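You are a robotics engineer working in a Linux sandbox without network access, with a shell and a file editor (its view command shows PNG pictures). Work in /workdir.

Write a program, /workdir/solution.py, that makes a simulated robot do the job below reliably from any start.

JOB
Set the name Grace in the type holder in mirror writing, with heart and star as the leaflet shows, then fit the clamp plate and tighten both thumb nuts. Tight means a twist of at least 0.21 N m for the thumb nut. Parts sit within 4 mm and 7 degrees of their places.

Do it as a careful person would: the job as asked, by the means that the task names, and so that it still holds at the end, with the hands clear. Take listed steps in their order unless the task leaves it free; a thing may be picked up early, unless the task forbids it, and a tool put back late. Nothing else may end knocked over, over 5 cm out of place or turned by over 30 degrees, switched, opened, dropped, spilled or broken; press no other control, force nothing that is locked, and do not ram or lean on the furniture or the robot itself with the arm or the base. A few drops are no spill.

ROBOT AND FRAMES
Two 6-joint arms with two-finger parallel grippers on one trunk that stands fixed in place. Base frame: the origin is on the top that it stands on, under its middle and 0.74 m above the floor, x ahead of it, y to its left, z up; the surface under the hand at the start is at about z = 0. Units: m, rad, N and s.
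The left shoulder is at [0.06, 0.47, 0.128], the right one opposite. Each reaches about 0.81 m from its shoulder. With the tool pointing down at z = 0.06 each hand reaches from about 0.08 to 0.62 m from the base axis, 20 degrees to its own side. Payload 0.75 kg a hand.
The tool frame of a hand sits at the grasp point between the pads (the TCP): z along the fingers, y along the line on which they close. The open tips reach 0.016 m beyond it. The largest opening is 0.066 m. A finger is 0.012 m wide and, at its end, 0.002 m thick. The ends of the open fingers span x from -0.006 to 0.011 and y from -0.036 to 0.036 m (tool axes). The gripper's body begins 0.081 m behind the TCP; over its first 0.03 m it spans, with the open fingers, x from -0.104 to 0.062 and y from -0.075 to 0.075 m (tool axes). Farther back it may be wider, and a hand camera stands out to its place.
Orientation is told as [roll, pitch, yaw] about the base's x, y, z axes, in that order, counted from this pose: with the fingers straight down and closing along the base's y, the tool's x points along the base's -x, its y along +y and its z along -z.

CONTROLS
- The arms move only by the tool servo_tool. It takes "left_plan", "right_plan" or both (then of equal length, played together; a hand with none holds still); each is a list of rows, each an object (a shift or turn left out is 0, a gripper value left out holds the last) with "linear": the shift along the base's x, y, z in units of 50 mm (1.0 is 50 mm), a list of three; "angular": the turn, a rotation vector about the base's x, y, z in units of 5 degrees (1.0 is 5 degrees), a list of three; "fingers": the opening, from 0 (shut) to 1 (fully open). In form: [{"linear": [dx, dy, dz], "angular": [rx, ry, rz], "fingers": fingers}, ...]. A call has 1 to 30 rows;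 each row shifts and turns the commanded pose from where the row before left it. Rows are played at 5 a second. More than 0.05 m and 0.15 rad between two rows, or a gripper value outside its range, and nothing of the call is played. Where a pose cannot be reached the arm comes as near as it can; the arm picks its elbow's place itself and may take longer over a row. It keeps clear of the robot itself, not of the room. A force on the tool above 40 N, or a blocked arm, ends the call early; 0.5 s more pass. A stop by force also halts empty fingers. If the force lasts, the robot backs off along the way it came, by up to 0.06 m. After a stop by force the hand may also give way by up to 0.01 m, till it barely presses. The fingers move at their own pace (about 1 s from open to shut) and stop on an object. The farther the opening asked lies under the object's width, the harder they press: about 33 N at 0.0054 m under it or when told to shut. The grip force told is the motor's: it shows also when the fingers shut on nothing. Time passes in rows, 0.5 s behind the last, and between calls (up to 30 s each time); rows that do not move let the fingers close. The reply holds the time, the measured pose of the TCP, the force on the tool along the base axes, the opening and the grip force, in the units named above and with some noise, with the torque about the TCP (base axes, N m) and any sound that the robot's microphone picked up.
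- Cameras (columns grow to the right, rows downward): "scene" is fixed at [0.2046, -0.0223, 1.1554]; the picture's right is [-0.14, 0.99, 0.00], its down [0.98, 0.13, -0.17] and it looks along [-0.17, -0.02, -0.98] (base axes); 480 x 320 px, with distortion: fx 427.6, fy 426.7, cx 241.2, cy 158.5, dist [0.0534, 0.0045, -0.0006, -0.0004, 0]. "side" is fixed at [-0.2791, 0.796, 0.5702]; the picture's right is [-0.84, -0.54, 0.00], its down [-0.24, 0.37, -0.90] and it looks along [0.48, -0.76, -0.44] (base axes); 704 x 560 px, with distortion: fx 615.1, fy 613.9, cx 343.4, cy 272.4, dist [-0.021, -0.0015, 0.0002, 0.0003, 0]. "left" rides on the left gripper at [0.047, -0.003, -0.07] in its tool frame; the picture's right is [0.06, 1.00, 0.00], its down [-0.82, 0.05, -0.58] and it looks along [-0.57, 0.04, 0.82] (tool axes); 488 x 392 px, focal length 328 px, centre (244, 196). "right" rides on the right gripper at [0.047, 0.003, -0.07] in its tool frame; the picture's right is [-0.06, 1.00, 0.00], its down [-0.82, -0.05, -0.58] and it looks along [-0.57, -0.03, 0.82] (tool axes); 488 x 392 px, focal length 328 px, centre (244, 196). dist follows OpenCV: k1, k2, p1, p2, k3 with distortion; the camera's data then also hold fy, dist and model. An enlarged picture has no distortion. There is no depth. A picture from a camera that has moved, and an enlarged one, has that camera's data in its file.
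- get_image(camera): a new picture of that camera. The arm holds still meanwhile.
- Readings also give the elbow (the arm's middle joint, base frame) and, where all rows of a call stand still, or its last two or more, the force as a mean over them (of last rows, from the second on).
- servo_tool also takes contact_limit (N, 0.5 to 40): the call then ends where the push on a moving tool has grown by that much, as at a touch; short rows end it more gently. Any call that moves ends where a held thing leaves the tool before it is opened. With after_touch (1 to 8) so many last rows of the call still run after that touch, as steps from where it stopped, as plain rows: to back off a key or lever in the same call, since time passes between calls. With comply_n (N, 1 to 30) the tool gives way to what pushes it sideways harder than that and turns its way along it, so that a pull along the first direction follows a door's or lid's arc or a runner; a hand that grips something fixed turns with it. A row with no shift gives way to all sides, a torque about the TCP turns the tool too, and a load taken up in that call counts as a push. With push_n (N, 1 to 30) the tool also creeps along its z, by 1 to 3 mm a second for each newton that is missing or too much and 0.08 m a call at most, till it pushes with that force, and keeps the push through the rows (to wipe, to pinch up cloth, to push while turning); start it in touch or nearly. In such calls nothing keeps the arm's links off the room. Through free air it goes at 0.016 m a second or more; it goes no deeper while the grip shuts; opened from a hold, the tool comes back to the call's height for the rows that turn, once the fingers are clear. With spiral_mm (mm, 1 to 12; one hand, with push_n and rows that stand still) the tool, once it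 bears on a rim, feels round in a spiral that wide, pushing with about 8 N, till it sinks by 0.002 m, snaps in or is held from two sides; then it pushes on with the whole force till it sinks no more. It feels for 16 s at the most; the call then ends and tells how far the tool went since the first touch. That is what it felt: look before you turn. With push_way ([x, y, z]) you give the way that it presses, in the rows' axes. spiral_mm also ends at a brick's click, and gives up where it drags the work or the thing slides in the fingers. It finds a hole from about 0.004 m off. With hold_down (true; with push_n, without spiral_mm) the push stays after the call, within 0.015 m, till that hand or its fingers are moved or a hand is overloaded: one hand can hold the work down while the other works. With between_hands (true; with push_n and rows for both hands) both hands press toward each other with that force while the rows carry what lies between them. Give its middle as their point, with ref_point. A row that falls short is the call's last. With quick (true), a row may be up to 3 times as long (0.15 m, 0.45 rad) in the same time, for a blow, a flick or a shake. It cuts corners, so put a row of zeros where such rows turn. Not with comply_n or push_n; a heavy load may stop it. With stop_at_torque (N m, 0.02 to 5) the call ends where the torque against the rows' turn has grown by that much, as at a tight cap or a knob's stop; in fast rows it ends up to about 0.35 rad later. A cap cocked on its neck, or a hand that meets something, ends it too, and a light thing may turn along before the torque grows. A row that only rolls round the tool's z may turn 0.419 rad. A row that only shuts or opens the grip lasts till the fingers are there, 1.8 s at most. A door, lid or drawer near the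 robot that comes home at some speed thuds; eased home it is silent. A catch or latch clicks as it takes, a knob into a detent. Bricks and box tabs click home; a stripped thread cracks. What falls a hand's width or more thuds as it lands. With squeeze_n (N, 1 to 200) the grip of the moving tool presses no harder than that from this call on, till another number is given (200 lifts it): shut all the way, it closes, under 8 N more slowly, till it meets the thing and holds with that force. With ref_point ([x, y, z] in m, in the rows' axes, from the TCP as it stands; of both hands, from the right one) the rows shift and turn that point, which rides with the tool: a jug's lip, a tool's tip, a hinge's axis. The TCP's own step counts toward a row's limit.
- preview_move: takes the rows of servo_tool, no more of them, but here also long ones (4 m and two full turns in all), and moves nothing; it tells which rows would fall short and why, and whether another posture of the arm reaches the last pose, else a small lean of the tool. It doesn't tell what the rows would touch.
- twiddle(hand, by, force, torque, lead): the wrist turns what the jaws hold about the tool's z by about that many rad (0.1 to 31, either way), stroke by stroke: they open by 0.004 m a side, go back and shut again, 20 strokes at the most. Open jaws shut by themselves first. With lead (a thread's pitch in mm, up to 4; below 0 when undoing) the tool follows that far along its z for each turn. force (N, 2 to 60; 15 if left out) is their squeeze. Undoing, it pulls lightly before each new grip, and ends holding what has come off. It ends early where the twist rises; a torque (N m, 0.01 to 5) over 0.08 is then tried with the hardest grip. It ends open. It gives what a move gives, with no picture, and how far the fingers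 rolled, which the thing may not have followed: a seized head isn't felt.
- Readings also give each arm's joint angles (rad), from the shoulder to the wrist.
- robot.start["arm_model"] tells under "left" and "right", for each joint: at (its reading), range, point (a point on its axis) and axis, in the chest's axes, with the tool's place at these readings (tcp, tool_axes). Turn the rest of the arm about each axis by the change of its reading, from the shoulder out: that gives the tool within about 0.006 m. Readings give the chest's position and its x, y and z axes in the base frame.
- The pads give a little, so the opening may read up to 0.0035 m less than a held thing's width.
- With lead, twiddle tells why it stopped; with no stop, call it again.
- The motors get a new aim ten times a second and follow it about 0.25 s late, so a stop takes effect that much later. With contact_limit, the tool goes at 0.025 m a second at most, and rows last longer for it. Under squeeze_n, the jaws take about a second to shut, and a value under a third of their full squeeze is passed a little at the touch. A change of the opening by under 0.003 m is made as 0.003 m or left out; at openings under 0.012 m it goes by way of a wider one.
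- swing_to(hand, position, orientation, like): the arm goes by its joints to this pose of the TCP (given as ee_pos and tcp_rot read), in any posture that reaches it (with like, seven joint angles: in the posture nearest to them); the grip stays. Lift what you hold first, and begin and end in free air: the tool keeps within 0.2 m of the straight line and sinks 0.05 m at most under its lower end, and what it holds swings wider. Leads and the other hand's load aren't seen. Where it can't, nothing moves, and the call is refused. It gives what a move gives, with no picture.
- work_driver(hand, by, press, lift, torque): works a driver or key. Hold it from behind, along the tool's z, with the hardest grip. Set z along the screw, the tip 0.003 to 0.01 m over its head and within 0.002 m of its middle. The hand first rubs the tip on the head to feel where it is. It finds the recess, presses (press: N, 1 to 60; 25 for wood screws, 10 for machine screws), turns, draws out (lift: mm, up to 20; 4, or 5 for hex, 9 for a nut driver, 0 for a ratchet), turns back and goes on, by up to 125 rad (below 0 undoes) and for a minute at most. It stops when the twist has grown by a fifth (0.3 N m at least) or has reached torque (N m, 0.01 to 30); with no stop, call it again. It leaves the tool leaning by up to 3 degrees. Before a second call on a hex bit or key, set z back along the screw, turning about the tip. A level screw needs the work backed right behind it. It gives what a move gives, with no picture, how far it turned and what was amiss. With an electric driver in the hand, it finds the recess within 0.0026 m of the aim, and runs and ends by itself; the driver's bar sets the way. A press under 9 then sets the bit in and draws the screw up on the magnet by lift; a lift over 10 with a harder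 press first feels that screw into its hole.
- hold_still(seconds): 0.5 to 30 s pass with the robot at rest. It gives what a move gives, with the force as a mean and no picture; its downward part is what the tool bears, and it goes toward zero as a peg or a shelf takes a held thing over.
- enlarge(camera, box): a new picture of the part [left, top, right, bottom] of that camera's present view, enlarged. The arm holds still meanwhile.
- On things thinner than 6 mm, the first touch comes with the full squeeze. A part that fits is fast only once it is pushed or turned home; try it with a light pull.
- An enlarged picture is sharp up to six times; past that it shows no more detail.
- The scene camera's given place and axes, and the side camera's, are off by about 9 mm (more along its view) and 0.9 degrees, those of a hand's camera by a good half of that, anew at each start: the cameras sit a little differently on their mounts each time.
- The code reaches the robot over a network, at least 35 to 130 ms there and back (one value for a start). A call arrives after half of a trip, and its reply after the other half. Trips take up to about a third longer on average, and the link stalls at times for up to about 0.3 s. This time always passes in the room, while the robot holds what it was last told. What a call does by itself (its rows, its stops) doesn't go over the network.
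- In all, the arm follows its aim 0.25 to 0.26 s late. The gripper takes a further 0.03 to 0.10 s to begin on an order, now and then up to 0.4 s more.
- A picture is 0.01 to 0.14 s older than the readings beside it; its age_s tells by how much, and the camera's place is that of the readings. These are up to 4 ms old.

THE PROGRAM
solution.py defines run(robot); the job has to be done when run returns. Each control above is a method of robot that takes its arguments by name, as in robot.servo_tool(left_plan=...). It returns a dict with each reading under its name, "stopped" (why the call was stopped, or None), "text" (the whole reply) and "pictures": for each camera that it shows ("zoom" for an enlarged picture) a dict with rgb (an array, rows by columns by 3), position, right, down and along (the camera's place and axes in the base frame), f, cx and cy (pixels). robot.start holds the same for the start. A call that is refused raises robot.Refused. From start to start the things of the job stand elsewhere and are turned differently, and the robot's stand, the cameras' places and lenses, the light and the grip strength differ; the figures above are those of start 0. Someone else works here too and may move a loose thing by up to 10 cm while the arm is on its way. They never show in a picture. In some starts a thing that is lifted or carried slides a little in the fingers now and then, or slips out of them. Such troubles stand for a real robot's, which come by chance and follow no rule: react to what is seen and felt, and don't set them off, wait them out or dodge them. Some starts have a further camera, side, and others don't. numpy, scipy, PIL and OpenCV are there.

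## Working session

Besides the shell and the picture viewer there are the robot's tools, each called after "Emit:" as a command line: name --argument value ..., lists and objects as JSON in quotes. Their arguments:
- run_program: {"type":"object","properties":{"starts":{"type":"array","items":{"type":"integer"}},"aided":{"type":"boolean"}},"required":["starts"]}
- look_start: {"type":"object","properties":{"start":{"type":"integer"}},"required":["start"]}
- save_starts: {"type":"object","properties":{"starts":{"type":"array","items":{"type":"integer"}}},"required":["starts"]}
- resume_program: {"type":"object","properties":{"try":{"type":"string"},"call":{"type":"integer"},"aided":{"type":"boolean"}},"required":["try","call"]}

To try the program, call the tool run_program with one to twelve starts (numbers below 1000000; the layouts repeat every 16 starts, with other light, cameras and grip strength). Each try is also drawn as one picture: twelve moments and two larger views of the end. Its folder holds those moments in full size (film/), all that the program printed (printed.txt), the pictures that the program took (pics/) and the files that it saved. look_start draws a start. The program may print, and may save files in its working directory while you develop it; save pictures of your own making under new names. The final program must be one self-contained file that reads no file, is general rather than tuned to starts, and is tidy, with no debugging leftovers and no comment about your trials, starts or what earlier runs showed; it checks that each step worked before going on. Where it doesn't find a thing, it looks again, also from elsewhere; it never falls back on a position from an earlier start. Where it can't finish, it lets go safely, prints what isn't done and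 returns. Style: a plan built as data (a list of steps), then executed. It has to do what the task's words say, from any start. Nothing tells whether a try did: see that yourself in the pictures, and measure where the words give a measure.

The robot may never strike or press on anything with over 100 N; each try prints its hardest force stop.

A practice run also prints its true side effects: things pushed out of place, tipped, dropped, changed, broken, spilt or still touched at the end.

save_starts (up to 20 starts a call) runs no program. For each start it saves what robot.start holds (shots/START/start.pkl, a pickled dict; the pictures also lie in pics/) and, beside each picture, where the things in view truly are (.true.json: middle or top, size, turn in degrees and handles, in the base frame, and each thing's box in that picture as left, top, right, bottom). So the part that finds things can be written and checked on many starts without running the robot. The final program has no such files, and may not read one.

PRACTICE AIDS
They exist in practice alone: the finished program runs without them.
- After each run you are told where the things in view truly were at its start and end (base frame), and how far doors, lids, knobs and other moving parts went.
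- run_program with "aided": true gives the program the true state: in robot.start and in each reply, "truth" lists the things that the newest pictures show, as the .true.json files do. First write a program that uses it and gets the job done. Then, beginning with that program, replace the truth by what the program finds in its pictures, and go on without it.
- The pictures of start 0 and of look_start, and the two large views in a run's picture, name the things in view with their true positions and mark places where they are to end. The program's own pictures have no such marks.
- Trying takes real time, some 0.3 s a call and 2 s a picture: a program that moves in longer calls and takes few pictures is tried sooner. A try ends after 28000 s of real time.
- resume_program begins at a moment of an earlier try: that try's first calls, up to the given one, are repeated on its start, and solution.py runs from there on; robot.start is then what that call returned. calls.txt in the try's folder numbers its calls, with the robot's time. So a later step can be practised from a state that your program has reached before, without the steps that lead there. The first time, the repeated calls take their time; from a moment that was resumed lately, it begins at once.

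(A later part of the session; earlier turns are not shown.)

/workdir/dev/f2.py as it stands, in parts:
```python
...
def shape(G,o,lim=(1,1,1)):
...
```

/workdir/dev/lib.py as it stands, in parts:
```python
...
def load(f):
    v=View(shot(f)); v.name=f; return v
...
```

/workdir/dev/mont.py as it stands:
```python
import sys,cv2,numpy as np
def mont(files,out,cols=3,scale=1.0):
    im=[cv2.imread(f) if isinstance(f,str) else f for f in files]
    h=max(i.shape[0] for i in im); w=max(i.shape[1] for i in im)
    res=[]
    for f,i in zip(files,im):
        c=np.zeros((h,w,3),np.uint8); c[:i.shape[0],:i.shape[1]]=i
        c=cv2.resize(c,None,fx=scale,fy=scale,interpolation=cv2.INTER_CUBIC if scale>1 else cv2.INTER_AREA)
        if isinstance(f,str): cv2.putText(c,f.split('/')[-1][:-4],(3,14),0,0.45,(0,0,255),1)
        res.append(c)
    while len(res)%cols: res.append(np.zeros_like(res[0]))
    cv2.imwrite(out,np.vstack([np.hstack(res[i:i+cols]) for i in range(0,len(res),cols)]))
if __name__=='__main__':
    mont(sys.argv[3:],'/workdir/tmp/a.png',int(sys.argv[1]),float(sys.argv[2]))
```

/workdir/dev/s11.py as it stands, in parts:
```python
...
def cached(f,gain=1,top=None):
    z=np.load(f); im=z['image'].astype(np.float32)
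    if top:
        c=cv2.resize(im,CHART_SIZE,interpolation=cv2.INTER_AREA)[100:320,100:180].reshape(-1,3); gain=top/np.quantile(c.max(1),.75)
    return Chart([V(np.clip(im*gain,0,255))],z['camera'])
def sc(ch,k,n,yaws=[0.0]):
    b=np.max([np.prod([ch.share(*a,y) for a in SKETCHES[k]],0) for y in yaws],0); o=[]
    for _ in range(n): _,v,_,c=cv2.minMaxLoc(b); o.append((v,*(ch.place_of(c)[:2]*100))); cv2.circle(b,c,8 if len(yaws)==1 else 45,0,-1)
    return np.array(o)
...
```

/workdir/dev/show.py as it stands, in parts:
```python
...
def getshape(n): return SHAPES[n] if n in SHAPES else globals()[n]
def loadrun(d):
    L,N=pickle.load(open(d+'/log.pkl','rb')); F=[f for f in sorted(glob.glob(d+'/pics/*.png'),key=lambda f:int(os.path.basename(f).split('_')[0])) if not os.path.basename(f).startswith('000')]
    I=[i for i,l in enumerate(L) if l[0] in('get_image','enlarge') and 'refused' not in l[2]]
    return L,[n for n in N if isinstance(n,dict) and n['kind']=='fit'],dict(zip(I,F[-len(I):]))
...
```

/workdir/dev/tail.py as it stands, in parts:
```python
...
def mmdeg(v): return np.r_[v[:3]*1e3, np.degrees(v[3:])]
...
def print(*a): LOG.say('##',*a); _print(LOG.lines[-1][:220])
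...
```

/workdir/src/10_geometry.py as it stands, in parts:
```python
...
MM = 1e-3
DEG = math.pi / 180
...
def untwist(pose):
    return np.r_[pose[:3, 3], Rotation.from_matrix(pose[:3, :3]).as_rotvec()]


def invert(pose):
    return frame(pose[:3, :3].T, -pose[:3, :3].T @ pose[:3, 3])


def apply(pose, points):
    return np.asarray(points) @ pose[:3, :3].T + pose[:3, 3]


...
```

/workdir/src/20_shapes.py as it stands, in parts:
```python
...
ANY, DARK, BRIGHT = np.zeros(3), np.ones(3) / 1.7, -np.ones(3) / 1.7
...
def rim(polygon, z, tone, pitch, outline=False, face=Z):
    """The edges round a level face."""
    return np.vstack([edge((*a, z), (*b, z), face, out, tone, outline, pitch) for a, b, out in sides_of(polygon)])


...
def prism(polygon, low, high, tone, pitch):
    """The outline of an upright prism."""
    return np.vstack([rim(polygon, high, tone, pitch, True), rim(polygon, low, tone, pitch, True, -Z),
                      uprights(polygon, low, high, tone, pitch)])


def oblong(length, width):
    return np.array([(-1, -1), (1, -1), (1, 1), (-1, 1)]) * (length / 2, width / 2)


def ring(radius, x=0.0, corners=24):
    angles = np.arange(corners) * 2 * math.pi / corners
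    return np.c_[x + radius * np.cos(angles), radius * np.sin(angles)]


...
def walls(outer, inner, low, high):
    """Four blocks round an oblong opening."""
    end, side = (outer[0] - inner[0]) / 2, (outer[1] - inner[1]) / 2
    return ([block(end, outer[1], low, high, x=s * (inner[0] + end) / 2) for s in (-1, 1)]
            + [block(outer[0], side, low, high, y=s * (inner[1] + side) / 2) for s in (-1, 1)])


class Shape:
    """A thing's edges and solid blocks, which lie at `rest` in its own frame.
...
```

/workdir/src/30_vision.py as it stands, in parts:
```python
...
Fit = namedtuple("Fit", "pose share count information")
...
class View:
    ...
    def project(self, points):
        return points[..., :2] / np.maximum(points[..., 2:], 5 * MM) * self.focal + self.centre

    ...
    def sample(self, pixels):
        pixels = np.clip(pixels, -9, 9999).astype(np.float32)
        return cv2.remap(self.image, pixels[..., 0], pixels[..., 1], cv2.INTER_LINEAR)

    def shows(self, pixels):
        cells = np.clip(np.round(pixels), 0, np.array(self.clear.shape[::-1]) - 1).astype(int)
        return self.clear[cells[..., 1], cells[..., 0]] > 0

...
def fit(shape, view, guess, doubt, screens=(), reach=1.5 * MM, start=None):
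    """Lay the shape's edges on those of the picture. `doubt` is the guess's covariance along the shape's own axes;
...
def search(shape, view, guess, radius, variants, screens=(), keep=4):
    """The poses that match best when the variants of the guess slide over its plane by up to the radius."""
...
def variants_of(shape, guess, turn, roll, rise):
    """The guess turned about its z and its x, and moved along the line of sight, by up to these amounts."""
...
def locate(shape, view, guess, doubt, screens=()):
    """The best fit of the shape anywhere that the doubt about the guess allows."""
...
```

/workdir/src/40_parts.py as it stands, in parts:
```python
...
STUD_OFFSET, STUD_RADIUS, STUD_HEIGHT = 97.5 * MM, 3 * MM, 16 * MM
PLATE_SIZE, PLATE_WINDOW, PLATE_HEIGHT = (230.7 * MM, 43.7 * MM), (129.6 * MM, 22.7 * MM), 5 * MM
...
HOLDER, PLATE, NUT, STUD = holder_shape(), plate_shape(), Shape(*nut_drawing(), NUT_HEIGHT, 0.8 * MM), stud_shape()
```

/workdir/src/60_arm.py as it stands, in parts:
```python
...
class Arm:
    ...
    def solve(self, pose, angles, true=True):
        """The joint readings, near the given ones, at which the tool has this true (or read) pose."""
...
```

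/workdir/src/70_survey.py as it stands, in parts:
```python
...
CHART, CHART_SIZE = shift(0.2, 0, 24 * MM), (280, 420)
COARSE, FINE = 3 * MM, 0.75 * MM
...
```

View /workdir/tmp/a141.png

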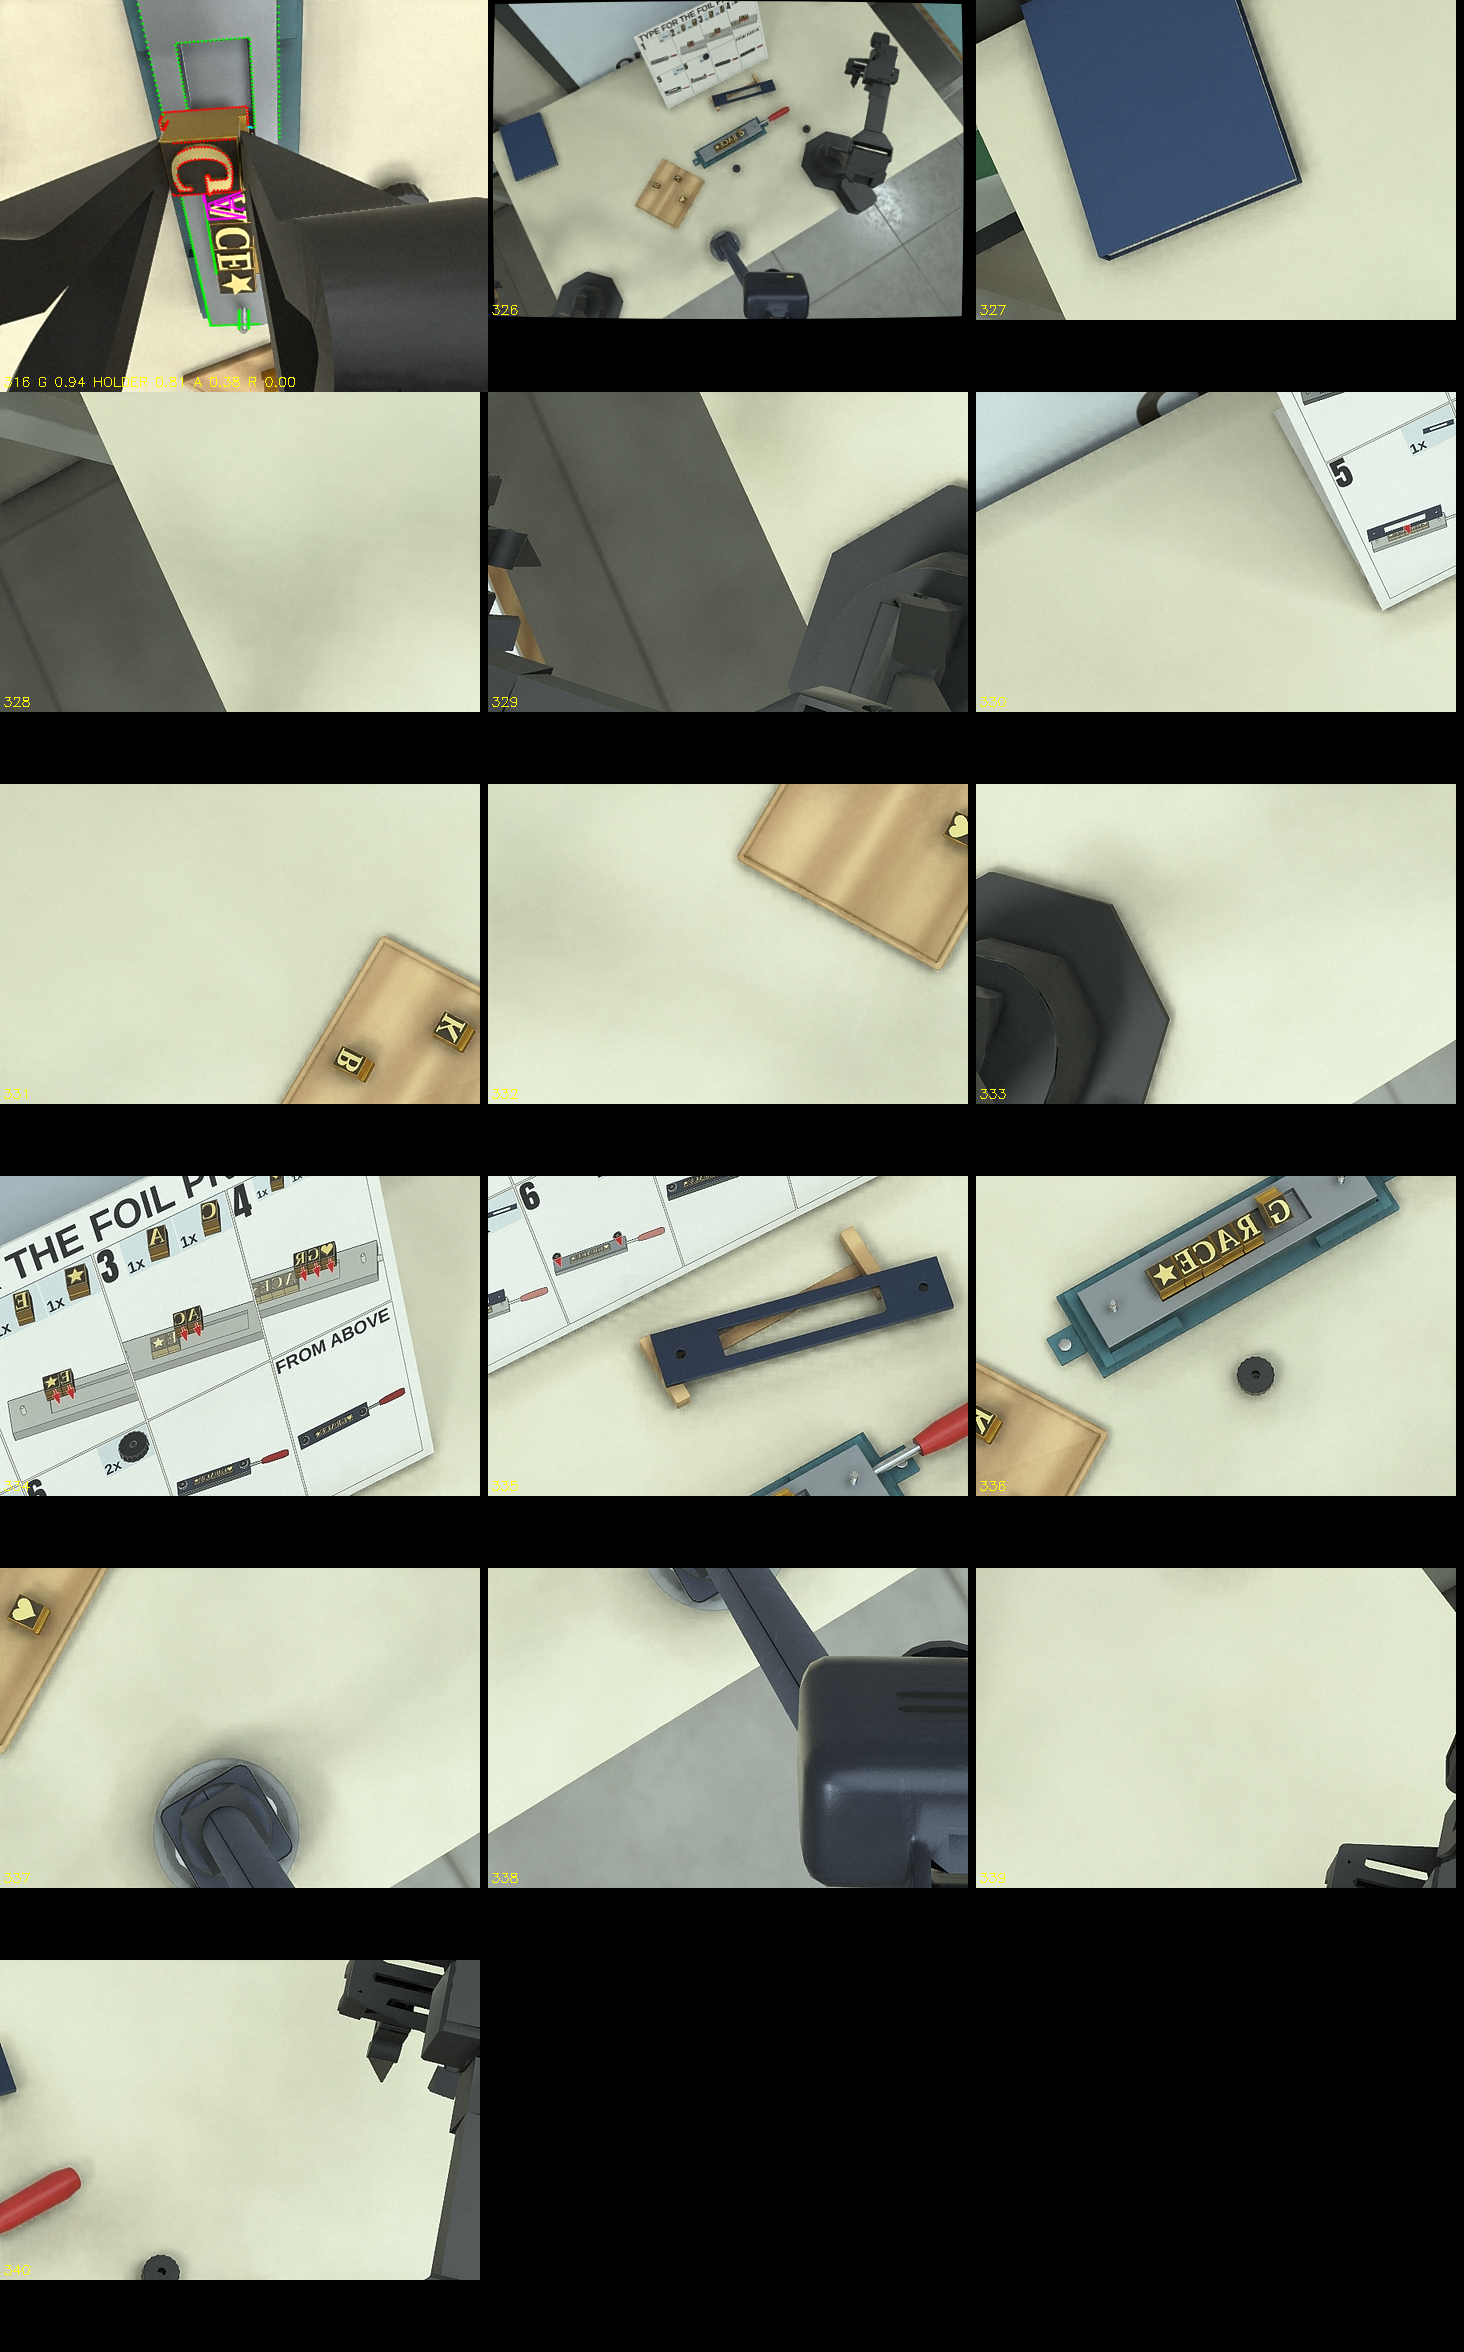

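View /workdir/tmp/a144.png

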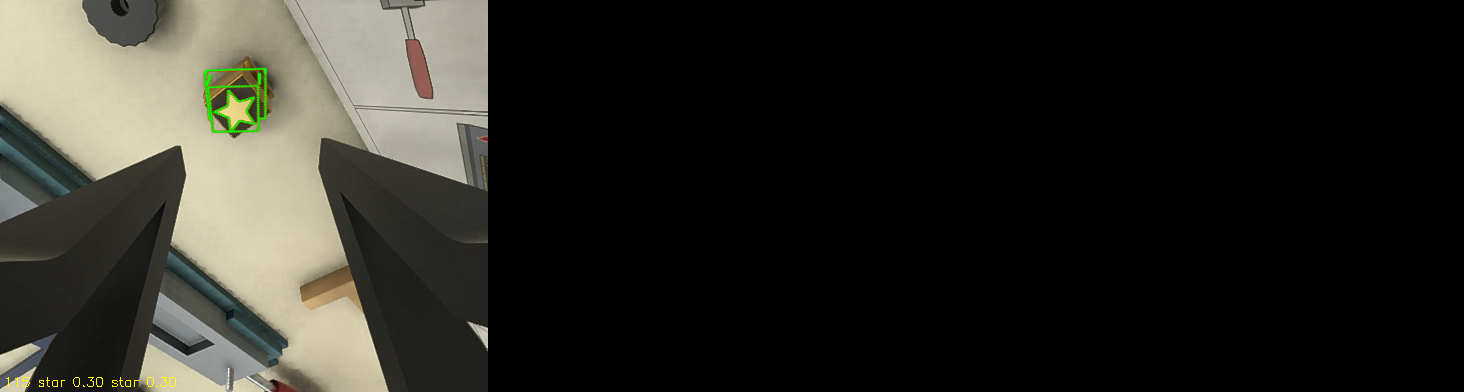

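View /workdir/tmp/a147.png

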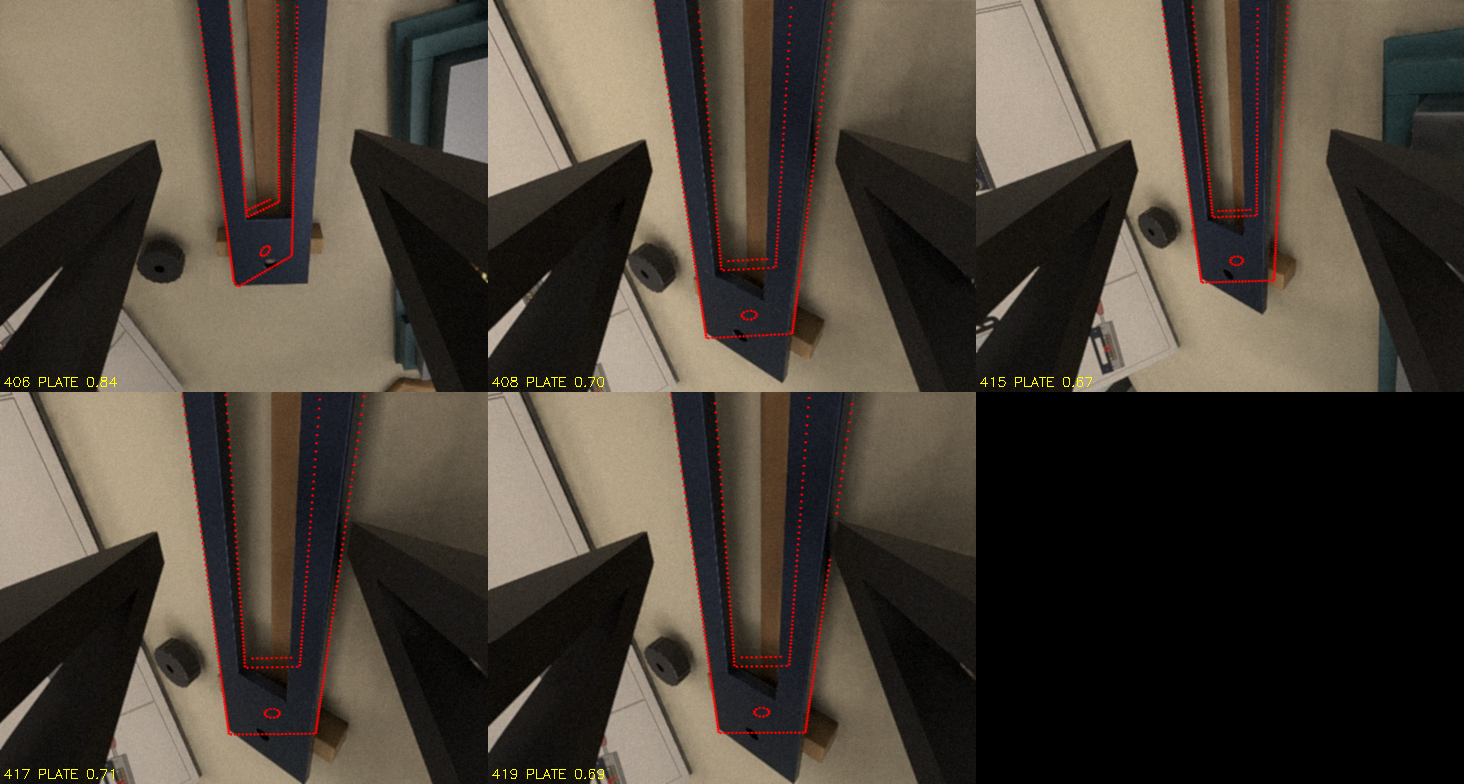

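```bash
cd /workdir && grep -n "take_in" runs/048_start150/trace.txt | head -14 | cut -c1-220; grep "take_in\|##" runs/048_start142/trace.txt | cut -c1-220; cat dev/mos.py; cat dev/lib.py | head -40
```

```text
3:20 t12   take_in ['B', 'C', 'E', 'G', 'R', 'far nut', 'heart', 'holder', 'near nut', 'plate', 'spot', 'star', 'yard'] unsure set() room [0.06 0.15] [array([ 0.16, -0.  ]), array([0.35, 0.35])] 
74:210 t252   take_in ['B', 'C', 'E', 'G', 'K', 'R', 'far nut', 'heart', 'holder', 'near nut', 'plate', 'spot', 'star', 'yard'] unsure set() room [0.06 0.15] [array([ 0.16, -0.  ]), array([0.34, 0.36])] 
75:228 t267   take_in ['B', 'C', 'E', 'G', 'K', 'R', 'far nut', 'heart', 'holder', 'near nut', 'plate', 'spot', 'star', 'yard'] unsure set() room [0.06 0.15] [array([ 0.16, -0.  ]), array([0.34, 0.36])] 
76:241 t286   take_in ['B', 'C', 'E', 'G', 'K', 'R', 'far nut', 'heart', 'holder', 'near nut', 'plate', 'spot', 'star', 'yard'] unsure set() room [0.06 0.15] [array([ 0.16, -0.  ]), array([0.34, 0.36])] 
77:254 t299   take_in ['B', 'C', 'E', 'G', 'K', 'R', 'far nut', 'heart', 'holder', 'near nut', 'plate', 'spot', 'star', 'yard'] unsure set() room [0.06 0.15] [array([ 0.16, -0.  ]), array([0.34, 0.36])] 
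78:267 t311   take_in ['B', 'C', 'E', 'G', 'K', 'R', 'far nut', 'heart', 'holder', 'near nut', 'plate', 'spot', 'star', 'yard'] unsure set() room [0.06 0.15] [array([ 0.16, -0.  ]), array([0.34, 0.36])] 
79:280 t324   take_in ['B', 'C', 'E', 'G', 'K', 'R', 'far nut', 'heart', 'holder', 'near nut', 'plate', 'spot', 'star', 'yard'] unsure set() room [0.06 0.15] [array([ 0.16, -0.  ]), array([0.34, 0.36])] 
80:293 t341   take_in ['B', 'C', 'E', 'G', 'K', 'R', 'far nut', 'heart', 'holder', 'near nut', 'plate', 'spot', 'star', 'yard'] unsure set() room [0.06 0.15] [array([ 0.16, -0.  ]), array([0.34, 0.36])] 
81:306 t354   take_in ['B', 'C', 'E', 'G', 'K', 'R', 'far nut', 'heart', 'holder', 'near nut', 'plate', 'spot', 'star', 'yard'] unsure set() room [0.06 0.15] [array([ 0.16, -0.  ]), array([0.34, 0.36])] 
82:319 t366   take_in ['B', 'C', 'E', 'G', 'K', 'R', 'far nut', 'heart', 'holder', 'near nut', 'plate', 'spot', 'star', 'yard'] unsure set() room [0.06 0.15] [array([ 0.16, -0.  ]), array([0.34, 0.36])] 
83:332 t378   take_in ['B', 'C', 'E', 'G', 'K', 'R', 'far nut', 'heart', 'holder', 'near nut', 'plate', 'spot', 'star', 'yard'] unsure set() room [0.06 0.15] [array([ 0.16, -0.  ]), array([0.34, 0.36])] 
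85:354 t402   take_in ['B', 'C', 'E', 'G', 'K', 'R', 'far nut', 'heart', 'holder', 'near nut', 'plate', 'spot', 'star', 'yard'] unsure set() room [0.06 0.15] [array([ 0.16, -0.  ]), array([0.34, 0.36])] 
86:372 t416   take_in ['B', 'C', 'E', 'G', 'K', 'R', 'far nut', 'heart', 'holder', 'near nut', 'plate', 'spot', 'star', 'yard'] unsure set() room [0.06 0.15] [array([ 0.16, -0.  ]), array([0.34, 0.36])] 
87:385 t436   take_in ['B', 'C', 'E', 'G', 'K', 'R', 'far nut', 'heart', 'holder', 'near nut', 'plate', 'spot', 'star', 'yard'] unsure set() room [0.06 0.15] [array([ 0.16, -0.  ]), array([0.34, 0.36])] 
20 t13   take_in ['A', 'B', 'C', 'E', 'G', 'K', 'R', 'far nut', 'heart', 'holder', 'plate', 'spot', 'star', 'yard'] unsure set() room [0.03 0.15] [array([ 0.13, -0.03]), array([0.4 , 0.33])] 
551 t643   take_in ['A', 'B', 'C', 'E', 'G', 'K', 'R', 'far nut', 'heart', 'holder', 'plate', 'spot', 'star', 'yard'] unsure set() room [0.03 0.15] [array([ 0.12, -0.04]), array([0.39, 0.31])] 
575 t658   take_in ['A', 'B', 'C', 'E', 'G', 'K', 'R', 'far nut', 'heart', 'holder', 'plate', 'spot', 'star', 'yard'] unsure set() room [0.03 0.15] [array([ 0.12, -0.04]), array([0.39, 0.31])] 
588 t680   take_in ['A', 'B', 'C', 'E', 'G', 'K', 'R', 'far nut', 'heart', 'holder', 'plate', 'spot', 'star', 'yard'] unsure set() room [0.03 0.15] [array([ 0.12, -0.04]), array([0.39, 0.31])] 
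601 t693   take_in ['A', 'B', 'C', 'E', 'G', 'K', 'R', 'far nut', 'heart', 'holder', 'plate', 'spot', 'star', 'yard'] unsure set() room [0.03 0.15] [array([ 0.12, -0.04]), array([0.39, 0.31])] 
614 t706   take_in ['A', 'B', 'C', 'E', 'G', 'K', 'R', 'far nut', 'heart', 'holder', 'plate', 'spot', 'star', 'yard'] unsure set() room [0.03 0.15] [array([ 0.12, -0.04]), array([0.39, 0.31])] 
627 t719   take_in ['A', 'B', 'C', 'E', 'G', 'K', 'R', 'far nut', 'heart', 'holder', 'plate', 'spot', 'star', 'yard'] unsure set() room [0.03 0.15] [array([ 0.12, -0.04]), array([0.39, 0.31])] 
640 t736   take_in ['A', 'B', 'C', 'E', 'G', 'K', 'R', 'far nut', 'heart', 'holder', 'plate', 'spot', 'star', 'yard'] unsure set() room [0.03 0.15] [array([ 0.12, -0.04]), array([0.39, 0.31])] 
653 t750   take_in ['A', 'B', 'C', 'E', 'G', 'K', 'R', 'far nut', 'heart', 'holder', 'plate', 'spot', 'star', 'yard'] unsure set() room [0.03 0.15] [array([ 0.12, -0.04]), array([0.39, 0.31])] 
666 t762   take_in ['A', 'B', 'C', 'E', 'G', 'K', 'R', 'far nut', 'heart', 'holder', 'plate', 'spot', 'star', 'yard'] unsure set() room [0.03 0.15] [array([ 0.12, -0.04]), array([0.39, 0.31])] 
679 t774   take_in ['A', 'B', 'C', 'E', 'G', 'K', 'R', 'far nut', 'heart', 'holder', 'plate', 'spot', 'star', 'yard'] unsure set() room [0.03 0.15] [array([ 0.12, -0.04]), array([0.39, 0.31])] 
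679 t774 ## screw on the near nut: cannot find near nut
707 t796   take_in ['A', 'B', 'C', 'E', 'G', 'K', 'R', 'far nut', 'heart', 'holder', 'near nut', 'plate', 'spot', 'star', 'yard'] unsure set() room [0.03 0.15] [array([ 0.12, -0.04]), array([0.39, 0.31])] 
909 t1092 ## Done.
# cache the charts' images of all stored mosaics: tmp/mos/RUN_call.pkl
from lib import *
from show import loadrun
os.makedirs('tmp/mos',exist_ok=True)
for d in sorted(sum([glob.glob('runs/'+a+'*') for a in sys.argv[1:]],[])):
    try: L,N,P=loadrun(d)
    except Exception as e: print(d,e); continue
    I=[i for i in P if L[i][0]=='enlarge']
    if not I: continue
    for g in np.split(I,np.flatnonzero(np.diff(I)>1)+1)[:int(os.environ.get("M",8))]:
        cam=L[g[0]][1]['camera']; f='tmp/mos/%s_%s_%04d.npz'%(d[5:],cam,g[0])
        if os.path.exists(f): continue
        V=[load(P[i]) for i in g]; ch=Chart(V,V[0].told)
        np.savez_compressed(f,image=ch.image.round().astype(np.uint8),camera=V[0].told); print(f,flush=True)
import sys,os,glob,json,pickle,time
sys.path.insert(0,'/workdir/dev')
for _f in sorted(glob.glob('/workdir/src/*.py')): exec(compile(open(_f).read(),_f,'exec'))
from mont import mont
np.set_printoptions(precision=2,suppress=True,linewidth=200)
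def shot(f):
    j=json.load(open(f[:-4]+'.json')); j['rgb']=np.ascontiguousarray(cv2.imread(f)[:,:,::-1]); return j
def load(f):
    v=View(shot(f)); v.name=f; return v
def draw(v,items,scale=1,text='',screens=()):
    im=cv2.resize(np.ascontiguousarray(v.rgb[:,:,::-1]),None,fx=scale,fy=scale,interpolation=cv2.INTER_CUBIC)
    for k,(sh,pose) in enumerate(items):
        _,px,n=v.trace(sh,pose,screens)
        for u in px: cv2.circle(im,tuple(np.round(((u+.5)*scale-.5)*16).astype(int)),11,[(0,0,255),(0,255,0),(255,0,255),(255,255,0)][k%4],-1,cv2.LINE_AA,4)
    cv2.putText(im,text,(3,im.shape[0]-6),0,.45,(0,255,255),1); return im
def mmdeg(v): return np.r_[v[:3]*1e3,np.degrees(v[3:])]
```

```bash
cd /workdir && M=4 timeout 550 python3 dev/mos.py 048 | wc -l; ls tmp/mos | wc -l; ls tmp/mos | grep -E "048_start(150|142|144|141)"
```

```text
36
307
048_start141_scene_0006.npz
048_start141_scene_0327.npz
048_start141_scene_0359.npz
048_start141_scene_0391.npz
048_start142_right_0580.npz
048_start142_scene_0006.npz
048_start142_scene_0531.npz
048_start142_scene_0555.npz
048_start144_scene_0006.npz
048_start144_scene_0087.npz
048_start144_scene_0124.npz
048_start144_scene_0161.npz
048_start150_right_0233.npz
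048_start150_scene_0006.npz
048_start150_scene_0196.npz
048_start150_scene_0214.npz
```

```bash
cd /workdir && cat > dev/s14.py <<'E'
from s11 import *
def crop(ch,x,y,r=0.09,z=1):
    c=(np.array([x,y])-CHART[:2,3])/FINE+(np.array(ch.image.shape[1::-1])-1)/2; n=int(r/FINE)
    im=cv2.getRectSubPix(ch.image,(2*n,2*n),tuple(map(float,c)))
    return cv2.resize(np.ascontiguousarray(im[:,:,::-1]).clip(0,255).astype(np.uint8),None,fx=z,fy=z)
def kinds(ch,x,y,r=0.09,z=1):
    col=dict(table=(200,200,200),wood=(60,140,220),red=(0,0,255),teal=(160,160,0),blue=(255,0,0),brass=(0,255,255),black=(255,0,255))
    im=np.zeros((*CHART_SIZE[::-1],3),np.float32)
    for k,c in col.items(): im[ch.kinds[k]>0]=c
    im=cv2.resize(im,ch.image.shape[1::-1],interpolation=cv2.INTER_NEAREST)
    class O: image=im[:,:,::-1].copy()
    return crop(O,x,y,r,z)
if __name__=='__main__':
    ims=[]
    for f,x,y in (('048_start150_scene_0006',.29,.12),('048_start150_right_0233',.29,.12),('048_start142_scene_0006',.13,-.33),('048_start142_scene_0531',.13,-.33)):
        ch=cached('tmp/mos/'+f+'.npz'); ims+=[crop(ch,x,y,.12),kinds(ch,x,y,.12)]
        print(f,sc(ch,'type',14).round(2).tolist()); print(sc(ch,'nut',3))
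    mont(ims,'tmp/a.png',4,1)
E
python3 dev/s14.py
```

```text
048_start150_scene_0006 [[1.0, 9.05, -19.95], [1.0, 41.75, -11.85], [0.86, 24.95, -37.65], [0.85, 35.45, 12.45], [0.8, 21.95, 6.45], [0.8, 26.15, 16.65], [0.78, 30.95, 3.15], [0.78, 28.25, 9.75], [0.78, 23.75, 11.55], [0.78, 30.35, 14.85], [0.76, 24.95, -33.45], [0.76, 33.05, 7.95], [0.74, 36.65, -46.65], [0.74, 33.05, -27.15]]
[[  0.93  42.05 -11.55]
 [  0.9    9.05 -19.95]
 [  0.21   3.65  35.85]]
048_start150_right_0233 [[0.88, 25.25, -35.55], [0.74, 33.65, -24.15], [0.72, 24.95, -32.25], [0.66, 24.95, -29.55], [0.64, 48.05, -8.55], [0.61, 36.05, -45.75], [0.6, 58.85, 4.95], [0.55, 54.65, -8.55], [0.55, 58.55, -1.35], [0.54, 33.95, -27.45], [0.53, 47.45, -13.65], [0.53, 55.25, -4.65], [0.53, 43.25, -7.95], [0.5, 46.85, -10.65]]
[[  0.22  43.25  -8.85]
 [  0.21  58.25 -36.45]
 [  0.2   58.25 -41.55]]
048_start142_scene_0006 [[1.0, 13.55, -13.95], [0.86, 32.15, -44.25], [0.78, 18.95, -2.55], [0.76, 31.85, -39.75], [0.76, 18.35, 3.15], [0.76, 28.85, 3.45], [0.76, 18.35, 8.25], [0.76, 28.55, 9.15], [0.73, 29.15, -1.65], [0.73, 23.45, 8.55], [0.71, 24.05, -2.25], [0.71, 23.75, 3.15], [0.7, 42.35, 0.45], [0.69, 15.05, -37.35]]
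[[  0.93  13.85 -13.65]
 [  0.54  15.05 -37.35]
 [  0.38  59.15  51.45]]
048_start142_scene_0531 [[0.86, 32.15, -44.25], [0.78, 28.85, 3.45], [0.77, 31.85, -39.75], [0.73, 15.05, -37.35], [0.71, 24.05, -2.25], [0.62, 30.65, -8.25], [0.62, 54.35, 32.85], [0.61, 59.45, 51.45], [0.6, 56.45, -40.95], [0.6, 56.15, 45.75], [0.59, 53.15, -1.95], [0.56, 33.95, -60.75], [0.56, 31.55, -37.35], [0.55, 33.95, -20.55]]
[[  0.58  15.05 -37.65]
 [  0.39  58.85  51.45]
 [  0.26   0.05 -40.95]]
```

View /workdir/tmp/a.png

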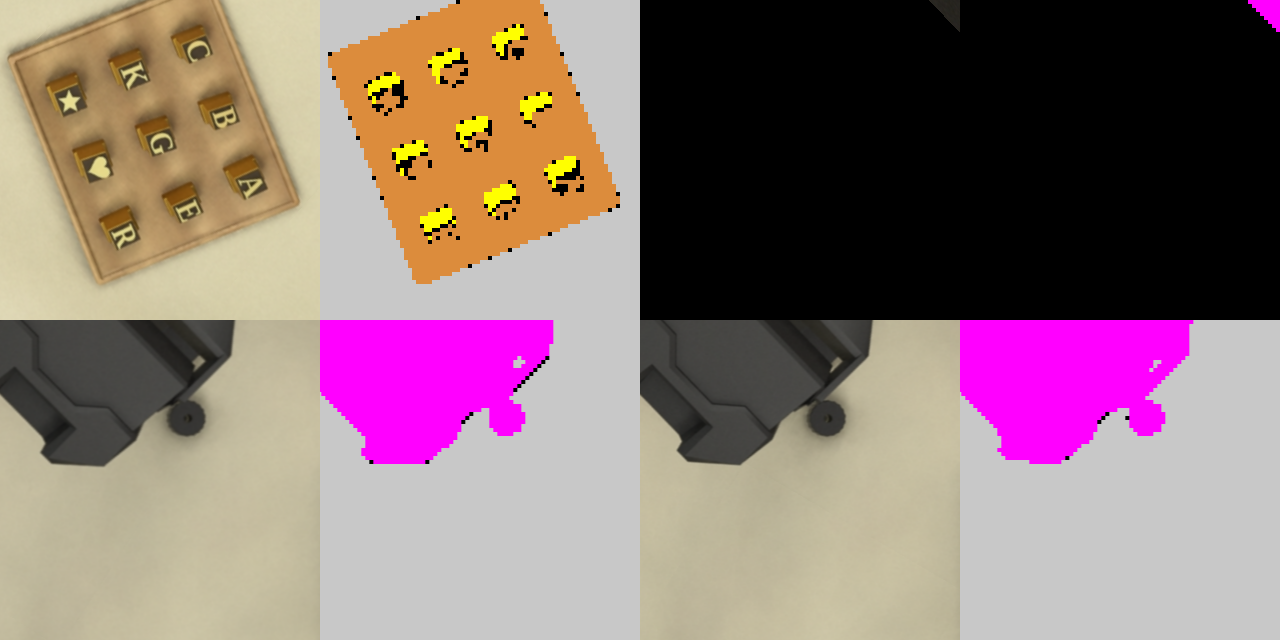

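```bash
cd /workdir && cat > dev/p2.py <<'E'
# first sightings of the plate in all runs
from show import *
def cases(pat):
    for d in sorted(sum([glob.glob('runs/'+a+'*') for a in pat],[])):
        try: L,N,P=loadrun(d)
        except Exception as e: continue
        for n in N:
            if n['shape']=='PLATE' and n['doubt'][3,3]>(8*DEG)**2 and n['call'] in P:
                v=load(P[n['call']]); v.clear=cv2.imdecode(n['clear'],0)
                yield d[5:],n,v,[(getshape(s),p) for s,p in n['screens']]
def allfits(shape,view,guess,doubt,screens,keep):
    sigma = np.sqrt(np.diag(doubt)); radius, reach = 3 * np.linalg.norm(sigma[:3]) / 1.4, 2.5 * shape.grain
    variants = variants_of(shape, guess, min(2.5 * sigma[5], math.pi), 2 * sigma[3], 2 * sigma[2])
    pk=search(shape, view, guess, radius, variants, screens,keep)
    o=[]
    for s,start in [(0,guess)]+pk:
        f=fit(shape, view, guess, doubt, screens, reach, start); f2=fit(shape, view, guess, doubt, screens, reach, f.pose)
        o.append((s,start,max(f,f2,key=lambda f:f.count)))
    return len(variants),o
if __name__=='__main__':
    for d,n,v,scr in cases(sys.argv[1:]):
        k,o=allfits(PLATE,v,n['guess'],n['doubt'],scr,12); print(d,n['call'],k)
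        for s,st,f in o: print('  %.3f'%s,mmdeg(untwist(invert(n['guess'])@st)).round(),'->',mmdeg(untwist(invert(n['guess'])@f.pose)).round(1),round(f.share,2),f.count)
E
python3 dev/p2.py 048_start147
```

```text
048_start147 406 135
  0.000 [0. 0. 0. 0. 0. 0.] -> [ 2.5  1.   0.7 28.7  0.4  0.5] 0.61 183
  0.472 [ 4.  4.  0. -0. -0.  0.] -> [-1.   3.5  5.9 -0.1  0.1  0.6] 0.86 253
  0.450 [-5.  3. 10. -0. -0.  2.] -> [-0.9  3.5  5.9 -0.   0.1  0.6] 0.86 253
  0.447 [ 4.  3.  0. -0. -0.  2.] -> [-1.   3.5  5.9 -0.1  0.1  0.6] 0.86 252
  0.446 [  9.  -1. -10. -28.  -0.   0.] -> [  6.2  -1.8 -11.  -34.6  -0.3   0.6] 0.84 259
  0.443 [-6.  4. 10. -0. -0.  0.] -> [-1.   3.5  5.9 -0.1  0.1  0.6] 0.86 252
  0.436 [ 11.  -1. -10. -28.  -0.   2.] -> [  6.6  -1.7 -11.1 -34.5  -0.5   0.6] 0.85 262
  0.430 [ -5.   3.  10. -14.  -0.   0.] -> [-1.   3.5  5.9 -0.1  0.1  0.6] 0.86 253
  0.424 [ -5.   1.  10. -14.  -0.   2.] -> [-1.   3.5  5.9 -0.1  0.1  0.6] 0.86 252
  0.420 [ 21.  -1. -10. -28.  -0.   0.] -> [  6.2  -1.8 -11.1 -34.5  -0.3   0.6] 0.84 258
  0.420 [-5.  4. 10. 14.  0. -0.] -> [-0.9  3.5  5.9 -0.1  0.1  0.6] 0.86 253
  0.419 [15.  4.  0. -0. -0.  0.] -> [ 4.   3.4  7.  -5.   0.1  0.6] 0.83 254
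  0.418 [-5.  3. 10. 14.  0.  2.] -> [-1.   3.5  5.9 -0.1  0.1  0.6] 0.86 253
```

```bash
cd /workdir && cat > dev/p3.py <<'E'
from p2 import *
cv2.setNumThreads(1)
def plate_v(tone,endpitch=2):
    sill = rim(oblong(*PLATE_WINDOW)[::-1], 0, tone, 2 * MM, True, -Z)
    edges = [prism(oblong(*PLATE_SIZE), 0, PLATE_HEIGHT, tone, 2 * MM), sill[abs(sill[:, 1]) < 10 * MM],
             rim(oblong(*PLATE_WINDOW)[::-1], PLATE_HEIGHT, ANY, 2 * MM)]
    edges += [rim(ring(3.7 * MM, x, 12)[::-1], PLATE_HEIGHT, ANY, 2 * MM) for x in (-STUD_OFFSET, STUD_OFFSET)]
    return Shape(edges, walls(PLATE_SIZE, PLATE_WINDOW, 0, PLATE_HEIGHT), PLATE_HEIGHT, 1.5 * MM)
def blueness(v,pose):
    x,y=np.meshgrid(np.linspace(-112,112,57),np.linspace(-19.5,19.5,14)); k=(abs(x)>67)|(abs(y)>13.5)
    p=apply(pose,np.c_[x[k],y[k],0*x[k]+5]*MM); px=v.project(p); px=px[v.shows(px)]
    c=np.log(v.sample(px[None])[0]+8); return c[:,2]-c[:,0]
if __name__=='__main__':
    V={'dark':PLATE,'blue':plate_v(np.array([.8,.3,-.5]))}
    for d,n,v,scr in list(cases(sys.argv[3:]))[int(sys.argv[1])::int(sys.argv[2])]:
        row='%s %4d'%(d[:14],n['call'])
        for nm,sh in V.items():
            k,o=allfits(sh,v,n['guess'],n['doubt'],scr,8); F=sorted([f for _,_,f in o],key=lambda f:-f.count); b=F[0]
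            dv=lambda f:untwist(invert(n['guess'])@f.pose); mh=lambda f:dv(f)@np.linalg.solve(n['doubt'],dv(f))
            alt=[f for f in F if abs(dv(f)[3]-dv(b)[3])>7*DEG][:1]
            row+=' | '+' / '.join('%3d %.2f r%4.0f m%3.0f b%.2f'%(f.count,f.share,dv(f)[3]/DEG,mh(f),(lambda c:(c>np.median(c)-.25).mean())(blueness(v,f.pose))) for f in [b]+alt).ljust(61)
        print(row,flush=True)
E
(python3 dev/p3.py 0 2 042 043 044 048 > tmp/o0.txt & python3 dev/p3.py 1 2 042 043 044 048 > tmp/o1.txt; wait); cat tmp/o0.txt tmp/o1.txt | sort
```

```text
042_start112  415 | 276 0.90 r  -1 m  5 b0.99                                     | 276 0.90 r  -1 m  5 b0.99                                    
042_start113  432 | 281 0.95 r   0 m  3 b0.99                                     | 280 0.94 r   0 m  3 b0.99                                    
042_start114  485 | 289 0.97 r  24 m  5 b1.00                                     | 290 0.98 r  24 m  5 b1.00                                    
042_start115  554 | 265 0.89 r  -1 m  2 b0.99                                     | 267 0.90 r  -1 m  2 b0.99                                    
042_start116  408 | 290 0.93 r -24 m  4 b1.00 / 215 0.70 r  13 m  5 b0.97         | 264 0.84 r -24 m  4 b1.00 / 220 0.71 r  14 m  6 b0.97        
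042_start116  452 | 273 0.90 r  -8 m  1 b0.98                                     | 271 0.90 r  -1 m  2 b0.99                                    
042_start116  500 | 276 0.93 r  -0 m  2 b0.99                                     | 281 0.94 r  -0 m  2 b0.99                                    
042_start117  479 | 274 0.90 r  -0 m  2 b0.99                                     | 279 0.91 r   0 m  2 b0.99                                    
043_start118  421 | 266 0.91 r  16 m  5 b0.99 / 178 0.64 r   8 m  2 b0.94         | 284 0.97 r  15 m  4 b0.99 / 194 0.68 r -11 m  4 b0.97        
043_start119  808 | 287 0.91 r -24 m  4 b1.00                                     | 302 0.95 r -23 m  5 b0.99                                    
043_start120  414 | 304 0.98 r  -0 m  4 b0.99                                     | 302 0.97 r  -0 m  3 b0.99                                    
043_start121  503 | 304 0.99 r  23 m  3 b1.00                                     | 305 0.99 r  23 m  3 b1.00                                    
043_start122  432 | 254 0.84 r  -0 m  5 b0.99                                     | 255 0.84 r  -0 m  5 b0.99                                    
043_start123  362 | 314 0.99 r  24 m  6 b1.00                                     | 315 1.00 r  24 m  6 b1.00                                    
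043_start124  562 | 268 0.94 r  -0 m  4 b0.99                                     | 269 0.94 r  -0 m  4 b0.99                                    
043_start125  503 | 291 0.96 r  -0 m  4 b0.99                                     | 298 0.99 r  -0 m  4 b0.99                                    
043_start126  323 | 272 0.92 r  -1 m  3 b0.99                                     | 273 0.93 r  -0 m  3 b0.99                                    
043_start127  449 | 292 0.93 r  -3 m  6 b0.99                                     | 307 0.97 r  -2 m  5 b0.99                                    
044_start128  466 | 263 0.85 r  -1 m  4 b0.99                                     | 268 0.86 r  -1 m  4 b0.99                                    
044_start129  432 | 278 0.93 r  -0 m  3 b0.99                                     | 281 0.93 r  -0 m  3 b0.99                                    
044_start129  473 |  80 1.00 r   4 m  0 b0.89                                     |  77 0.96 r   2 m  0 b0.90                                    
044_start129  507 | 233 0.75 r  24 m  3 b0.97 / 214 0.67 r  10 m  1 b1.00         | 219 0.69 r   9 m  2 b1.00 / 211 0.68 r  23 m  3 b0.97        
044_start129  554 | 262 0.87 r   0 m  2 b0.99                                     | 267 0.88 r   0 m  2 b0.99                                    
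044_start131  445 | 266 0.88 r  -0 m  1 b0.99                                     | 268 0.88 r  -0 m  1 b0.99                                    
044_start132  419 | 266 0.90 r -24 m  3 b1.00 / 151 0.52 r  -4 m  3 b0.79         | 245 0.83 r -24 m  3 b1.00 / 179 0.64 r  -6 m  9 b0.65        
044_start134  416 | 276 0.91 r  16 m  5 b0.99 / 199 0.65 r -13 m  2 b0.96         | 293 0.96 r  15 m  4 b0.99                                    
044_start135  421 | 297 0.94 r -22 m  4 b1.00                                     | 292 0.92 r -22 m  4 b1.00                                    
044_start136  399 | 277 0.93 r  -0 m  3 b0.99                                     | 276 0.93 r  -0 m  3 b0.99                                    
044_start137  440 | 296 0.97 r  24 m  3 b1.00                                     | 297 0.97 r  24 m  3 b1.00                                    
044_start138  388 | 274 0.93 r   0 m  4 b0.99                                     | 280 0.94 r   0 m  4 b0.99                                    
044_start139  417 | 301 0.99 r  24 m  4 b1.00                                     | 302 0.99 r  24 m  4 b1.00                                    
048_start140  570 | 300 0.97 r  -0 m  3 b0.99                                     | 299 0.97 r  -1 m  3 b0.99                                    
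048_start142  346 | 231 0.80 r   0 m  4 b0.99                                     | 233 0.80 r   1 m  4 b0.99                                    
048_start143  655 | 270 0.90 r  -5 m  6 b0.98                                     | 270 0.90 r  -5 m  5 b0.98                                    
048_start145  630 | 268 0.95 r  -0 m  2 b0.99                                     | 270 0.96 r  -0 m  2 b0.99                                    
048_start146  483 | 303 0.98 r  23 m  4 b1.00 / 235 0.73 r -14 m  4 b0.96         | 307 0.99 r  23 m  4 b1.00 / 237 0.74 r -14 m  4 b0.97        
048_start147  406 | 262 0.85 r -35 m 15 b0.73 / 253 0.86 r  -0 m  2 b0.99         | 257 0.87 r  -0 m  2 b0.99 / 199 0.65 r -36 m 14 b0.73        
048_start148  586 | 266 0.86 r -24 m  3 b0.99 / 181 0.62 r  -4 m  7 b0.66         | 251 0.81 r -24 m  3 b0.99 / 186 0.63 r  -4 m  8 b0.68        
048_start149  426 | 268 0.88 r  -1 m  2 b0.99                                     | 278 0.91 r  -0 m  2 b0.99                                    
048_start151  409 | 296 0.94 r -21 m  3 b1.00                                     | 293 0.93 r -21 m  3 b1.00                                    
```

```bash
cd /workdir && cat > dev/p4.py <<'E'
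from p3 import *
V={'blue':plate_v(np.array([.8,.3,-.5])),'mid':plate_v(np.array([.8,.5,-.33]))}
R=[]
for d in sorted(sum([glob.glob('runs/'+a+'*') for a in sys.argv[1:]],[])):
    L,N,P=loadrun(d); steps=[(n['call'],n['step']) for n in pickle.load(open(d+'/log.pkl','rb'))[1] if n['kind']=='state']
    for j,n in enumerate([n for n in N if n['shape']=='PLATE' and n['doubt'][3,3]<(8*DEG)**2 and n['call'] in P]):
        st=[s for c,s in steps if c<n['call']][-1]
        if 'nut' in st and j%5: continue
        v=load(P[n['call']]); v.clear=cv2.imdecode(n['clear'],0); scr=[(getshape(s),p) for s,p in n['screens']]; f0=Fit(*n['fit'])
        if f0.count<20: continue
        held=abs(np.sqrt(n['doubt'][3,3])-DEG)<.02*DEG
        r=[2 if 'nut' in st else int(held),f0.share]
        for sh in V.values():
            f=locate(sh,v,n['guess'],n['doubt'],scr); r+=[f.share,*mmdeg(untwist(invert(f0.pose)@f.pose))]
        R.append(r)
R=np.array(R)
for k,nm in enumerate(('loose','held','placed')):
    r=R[R[:,0]==k]; print(nm,len(r),'dark share q',np.quantile(r[:,1],[0,.02,.1,.5]))
    for j,v in enumerate(V): c=2+7*j; print('  ',v,np.quantile(r[:,c],[0,.02,.1,.5]),'mean',r[:,c+1:c+7].mean(0),'sd',r[:,c+1:c+7].std(0))
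E
timeout 570 python3 dev/p4.py 043 048
```

```text
loose 104 dark share q [0.57 0.58 0.65 0.88]
   blue [0.52 0.54 0.63 0.89] mean [ 0.07 -0.   -0.07  0.01 -0.    0.  ] sd [0.08 0.01 0.08 0.04 0.02 0.01]
   mid [0.55 0.56 0.64 0.89] mean [ 0.04 -0.   -0.05  0.01  0.    0.  ] sd [0.07 0.01 0.05 0.03 0.01 0.  ]
held 193 dark share q [0.67 0.71 0.79 0.85]
   blue [0.69 0.73 0.78 0.85] mean [ 0.01 -0.02 -0.04  0.03 -0.01  0.  ] sd [0.54 0.05 0.07 0.07 0.14 0.04]
   mid [0.67 0.73 0.79 0.85] mean [-0.01 -0.01 -0.02  0.02 -0.   -0.  ] sd [0.55 0.02 0.07 0.06 0.1  0.03]
placed 324 dark share q [0.24 0.6  0.69 0.88]
   blue [0.22 0.46 0.66 0.87] mean [ 0.01  0.   -0.04  0.01 -0.    0.  ] sd [0.03 0.03 0.05 0.03 0.03 0.02]
   mid [0.22 0.52 0.67 0.87] mean [ 0.    0.   -0.02  0.    0.    0.  ] sd [0.02 0.02 0.03 0.02 0.01 0.01]
```

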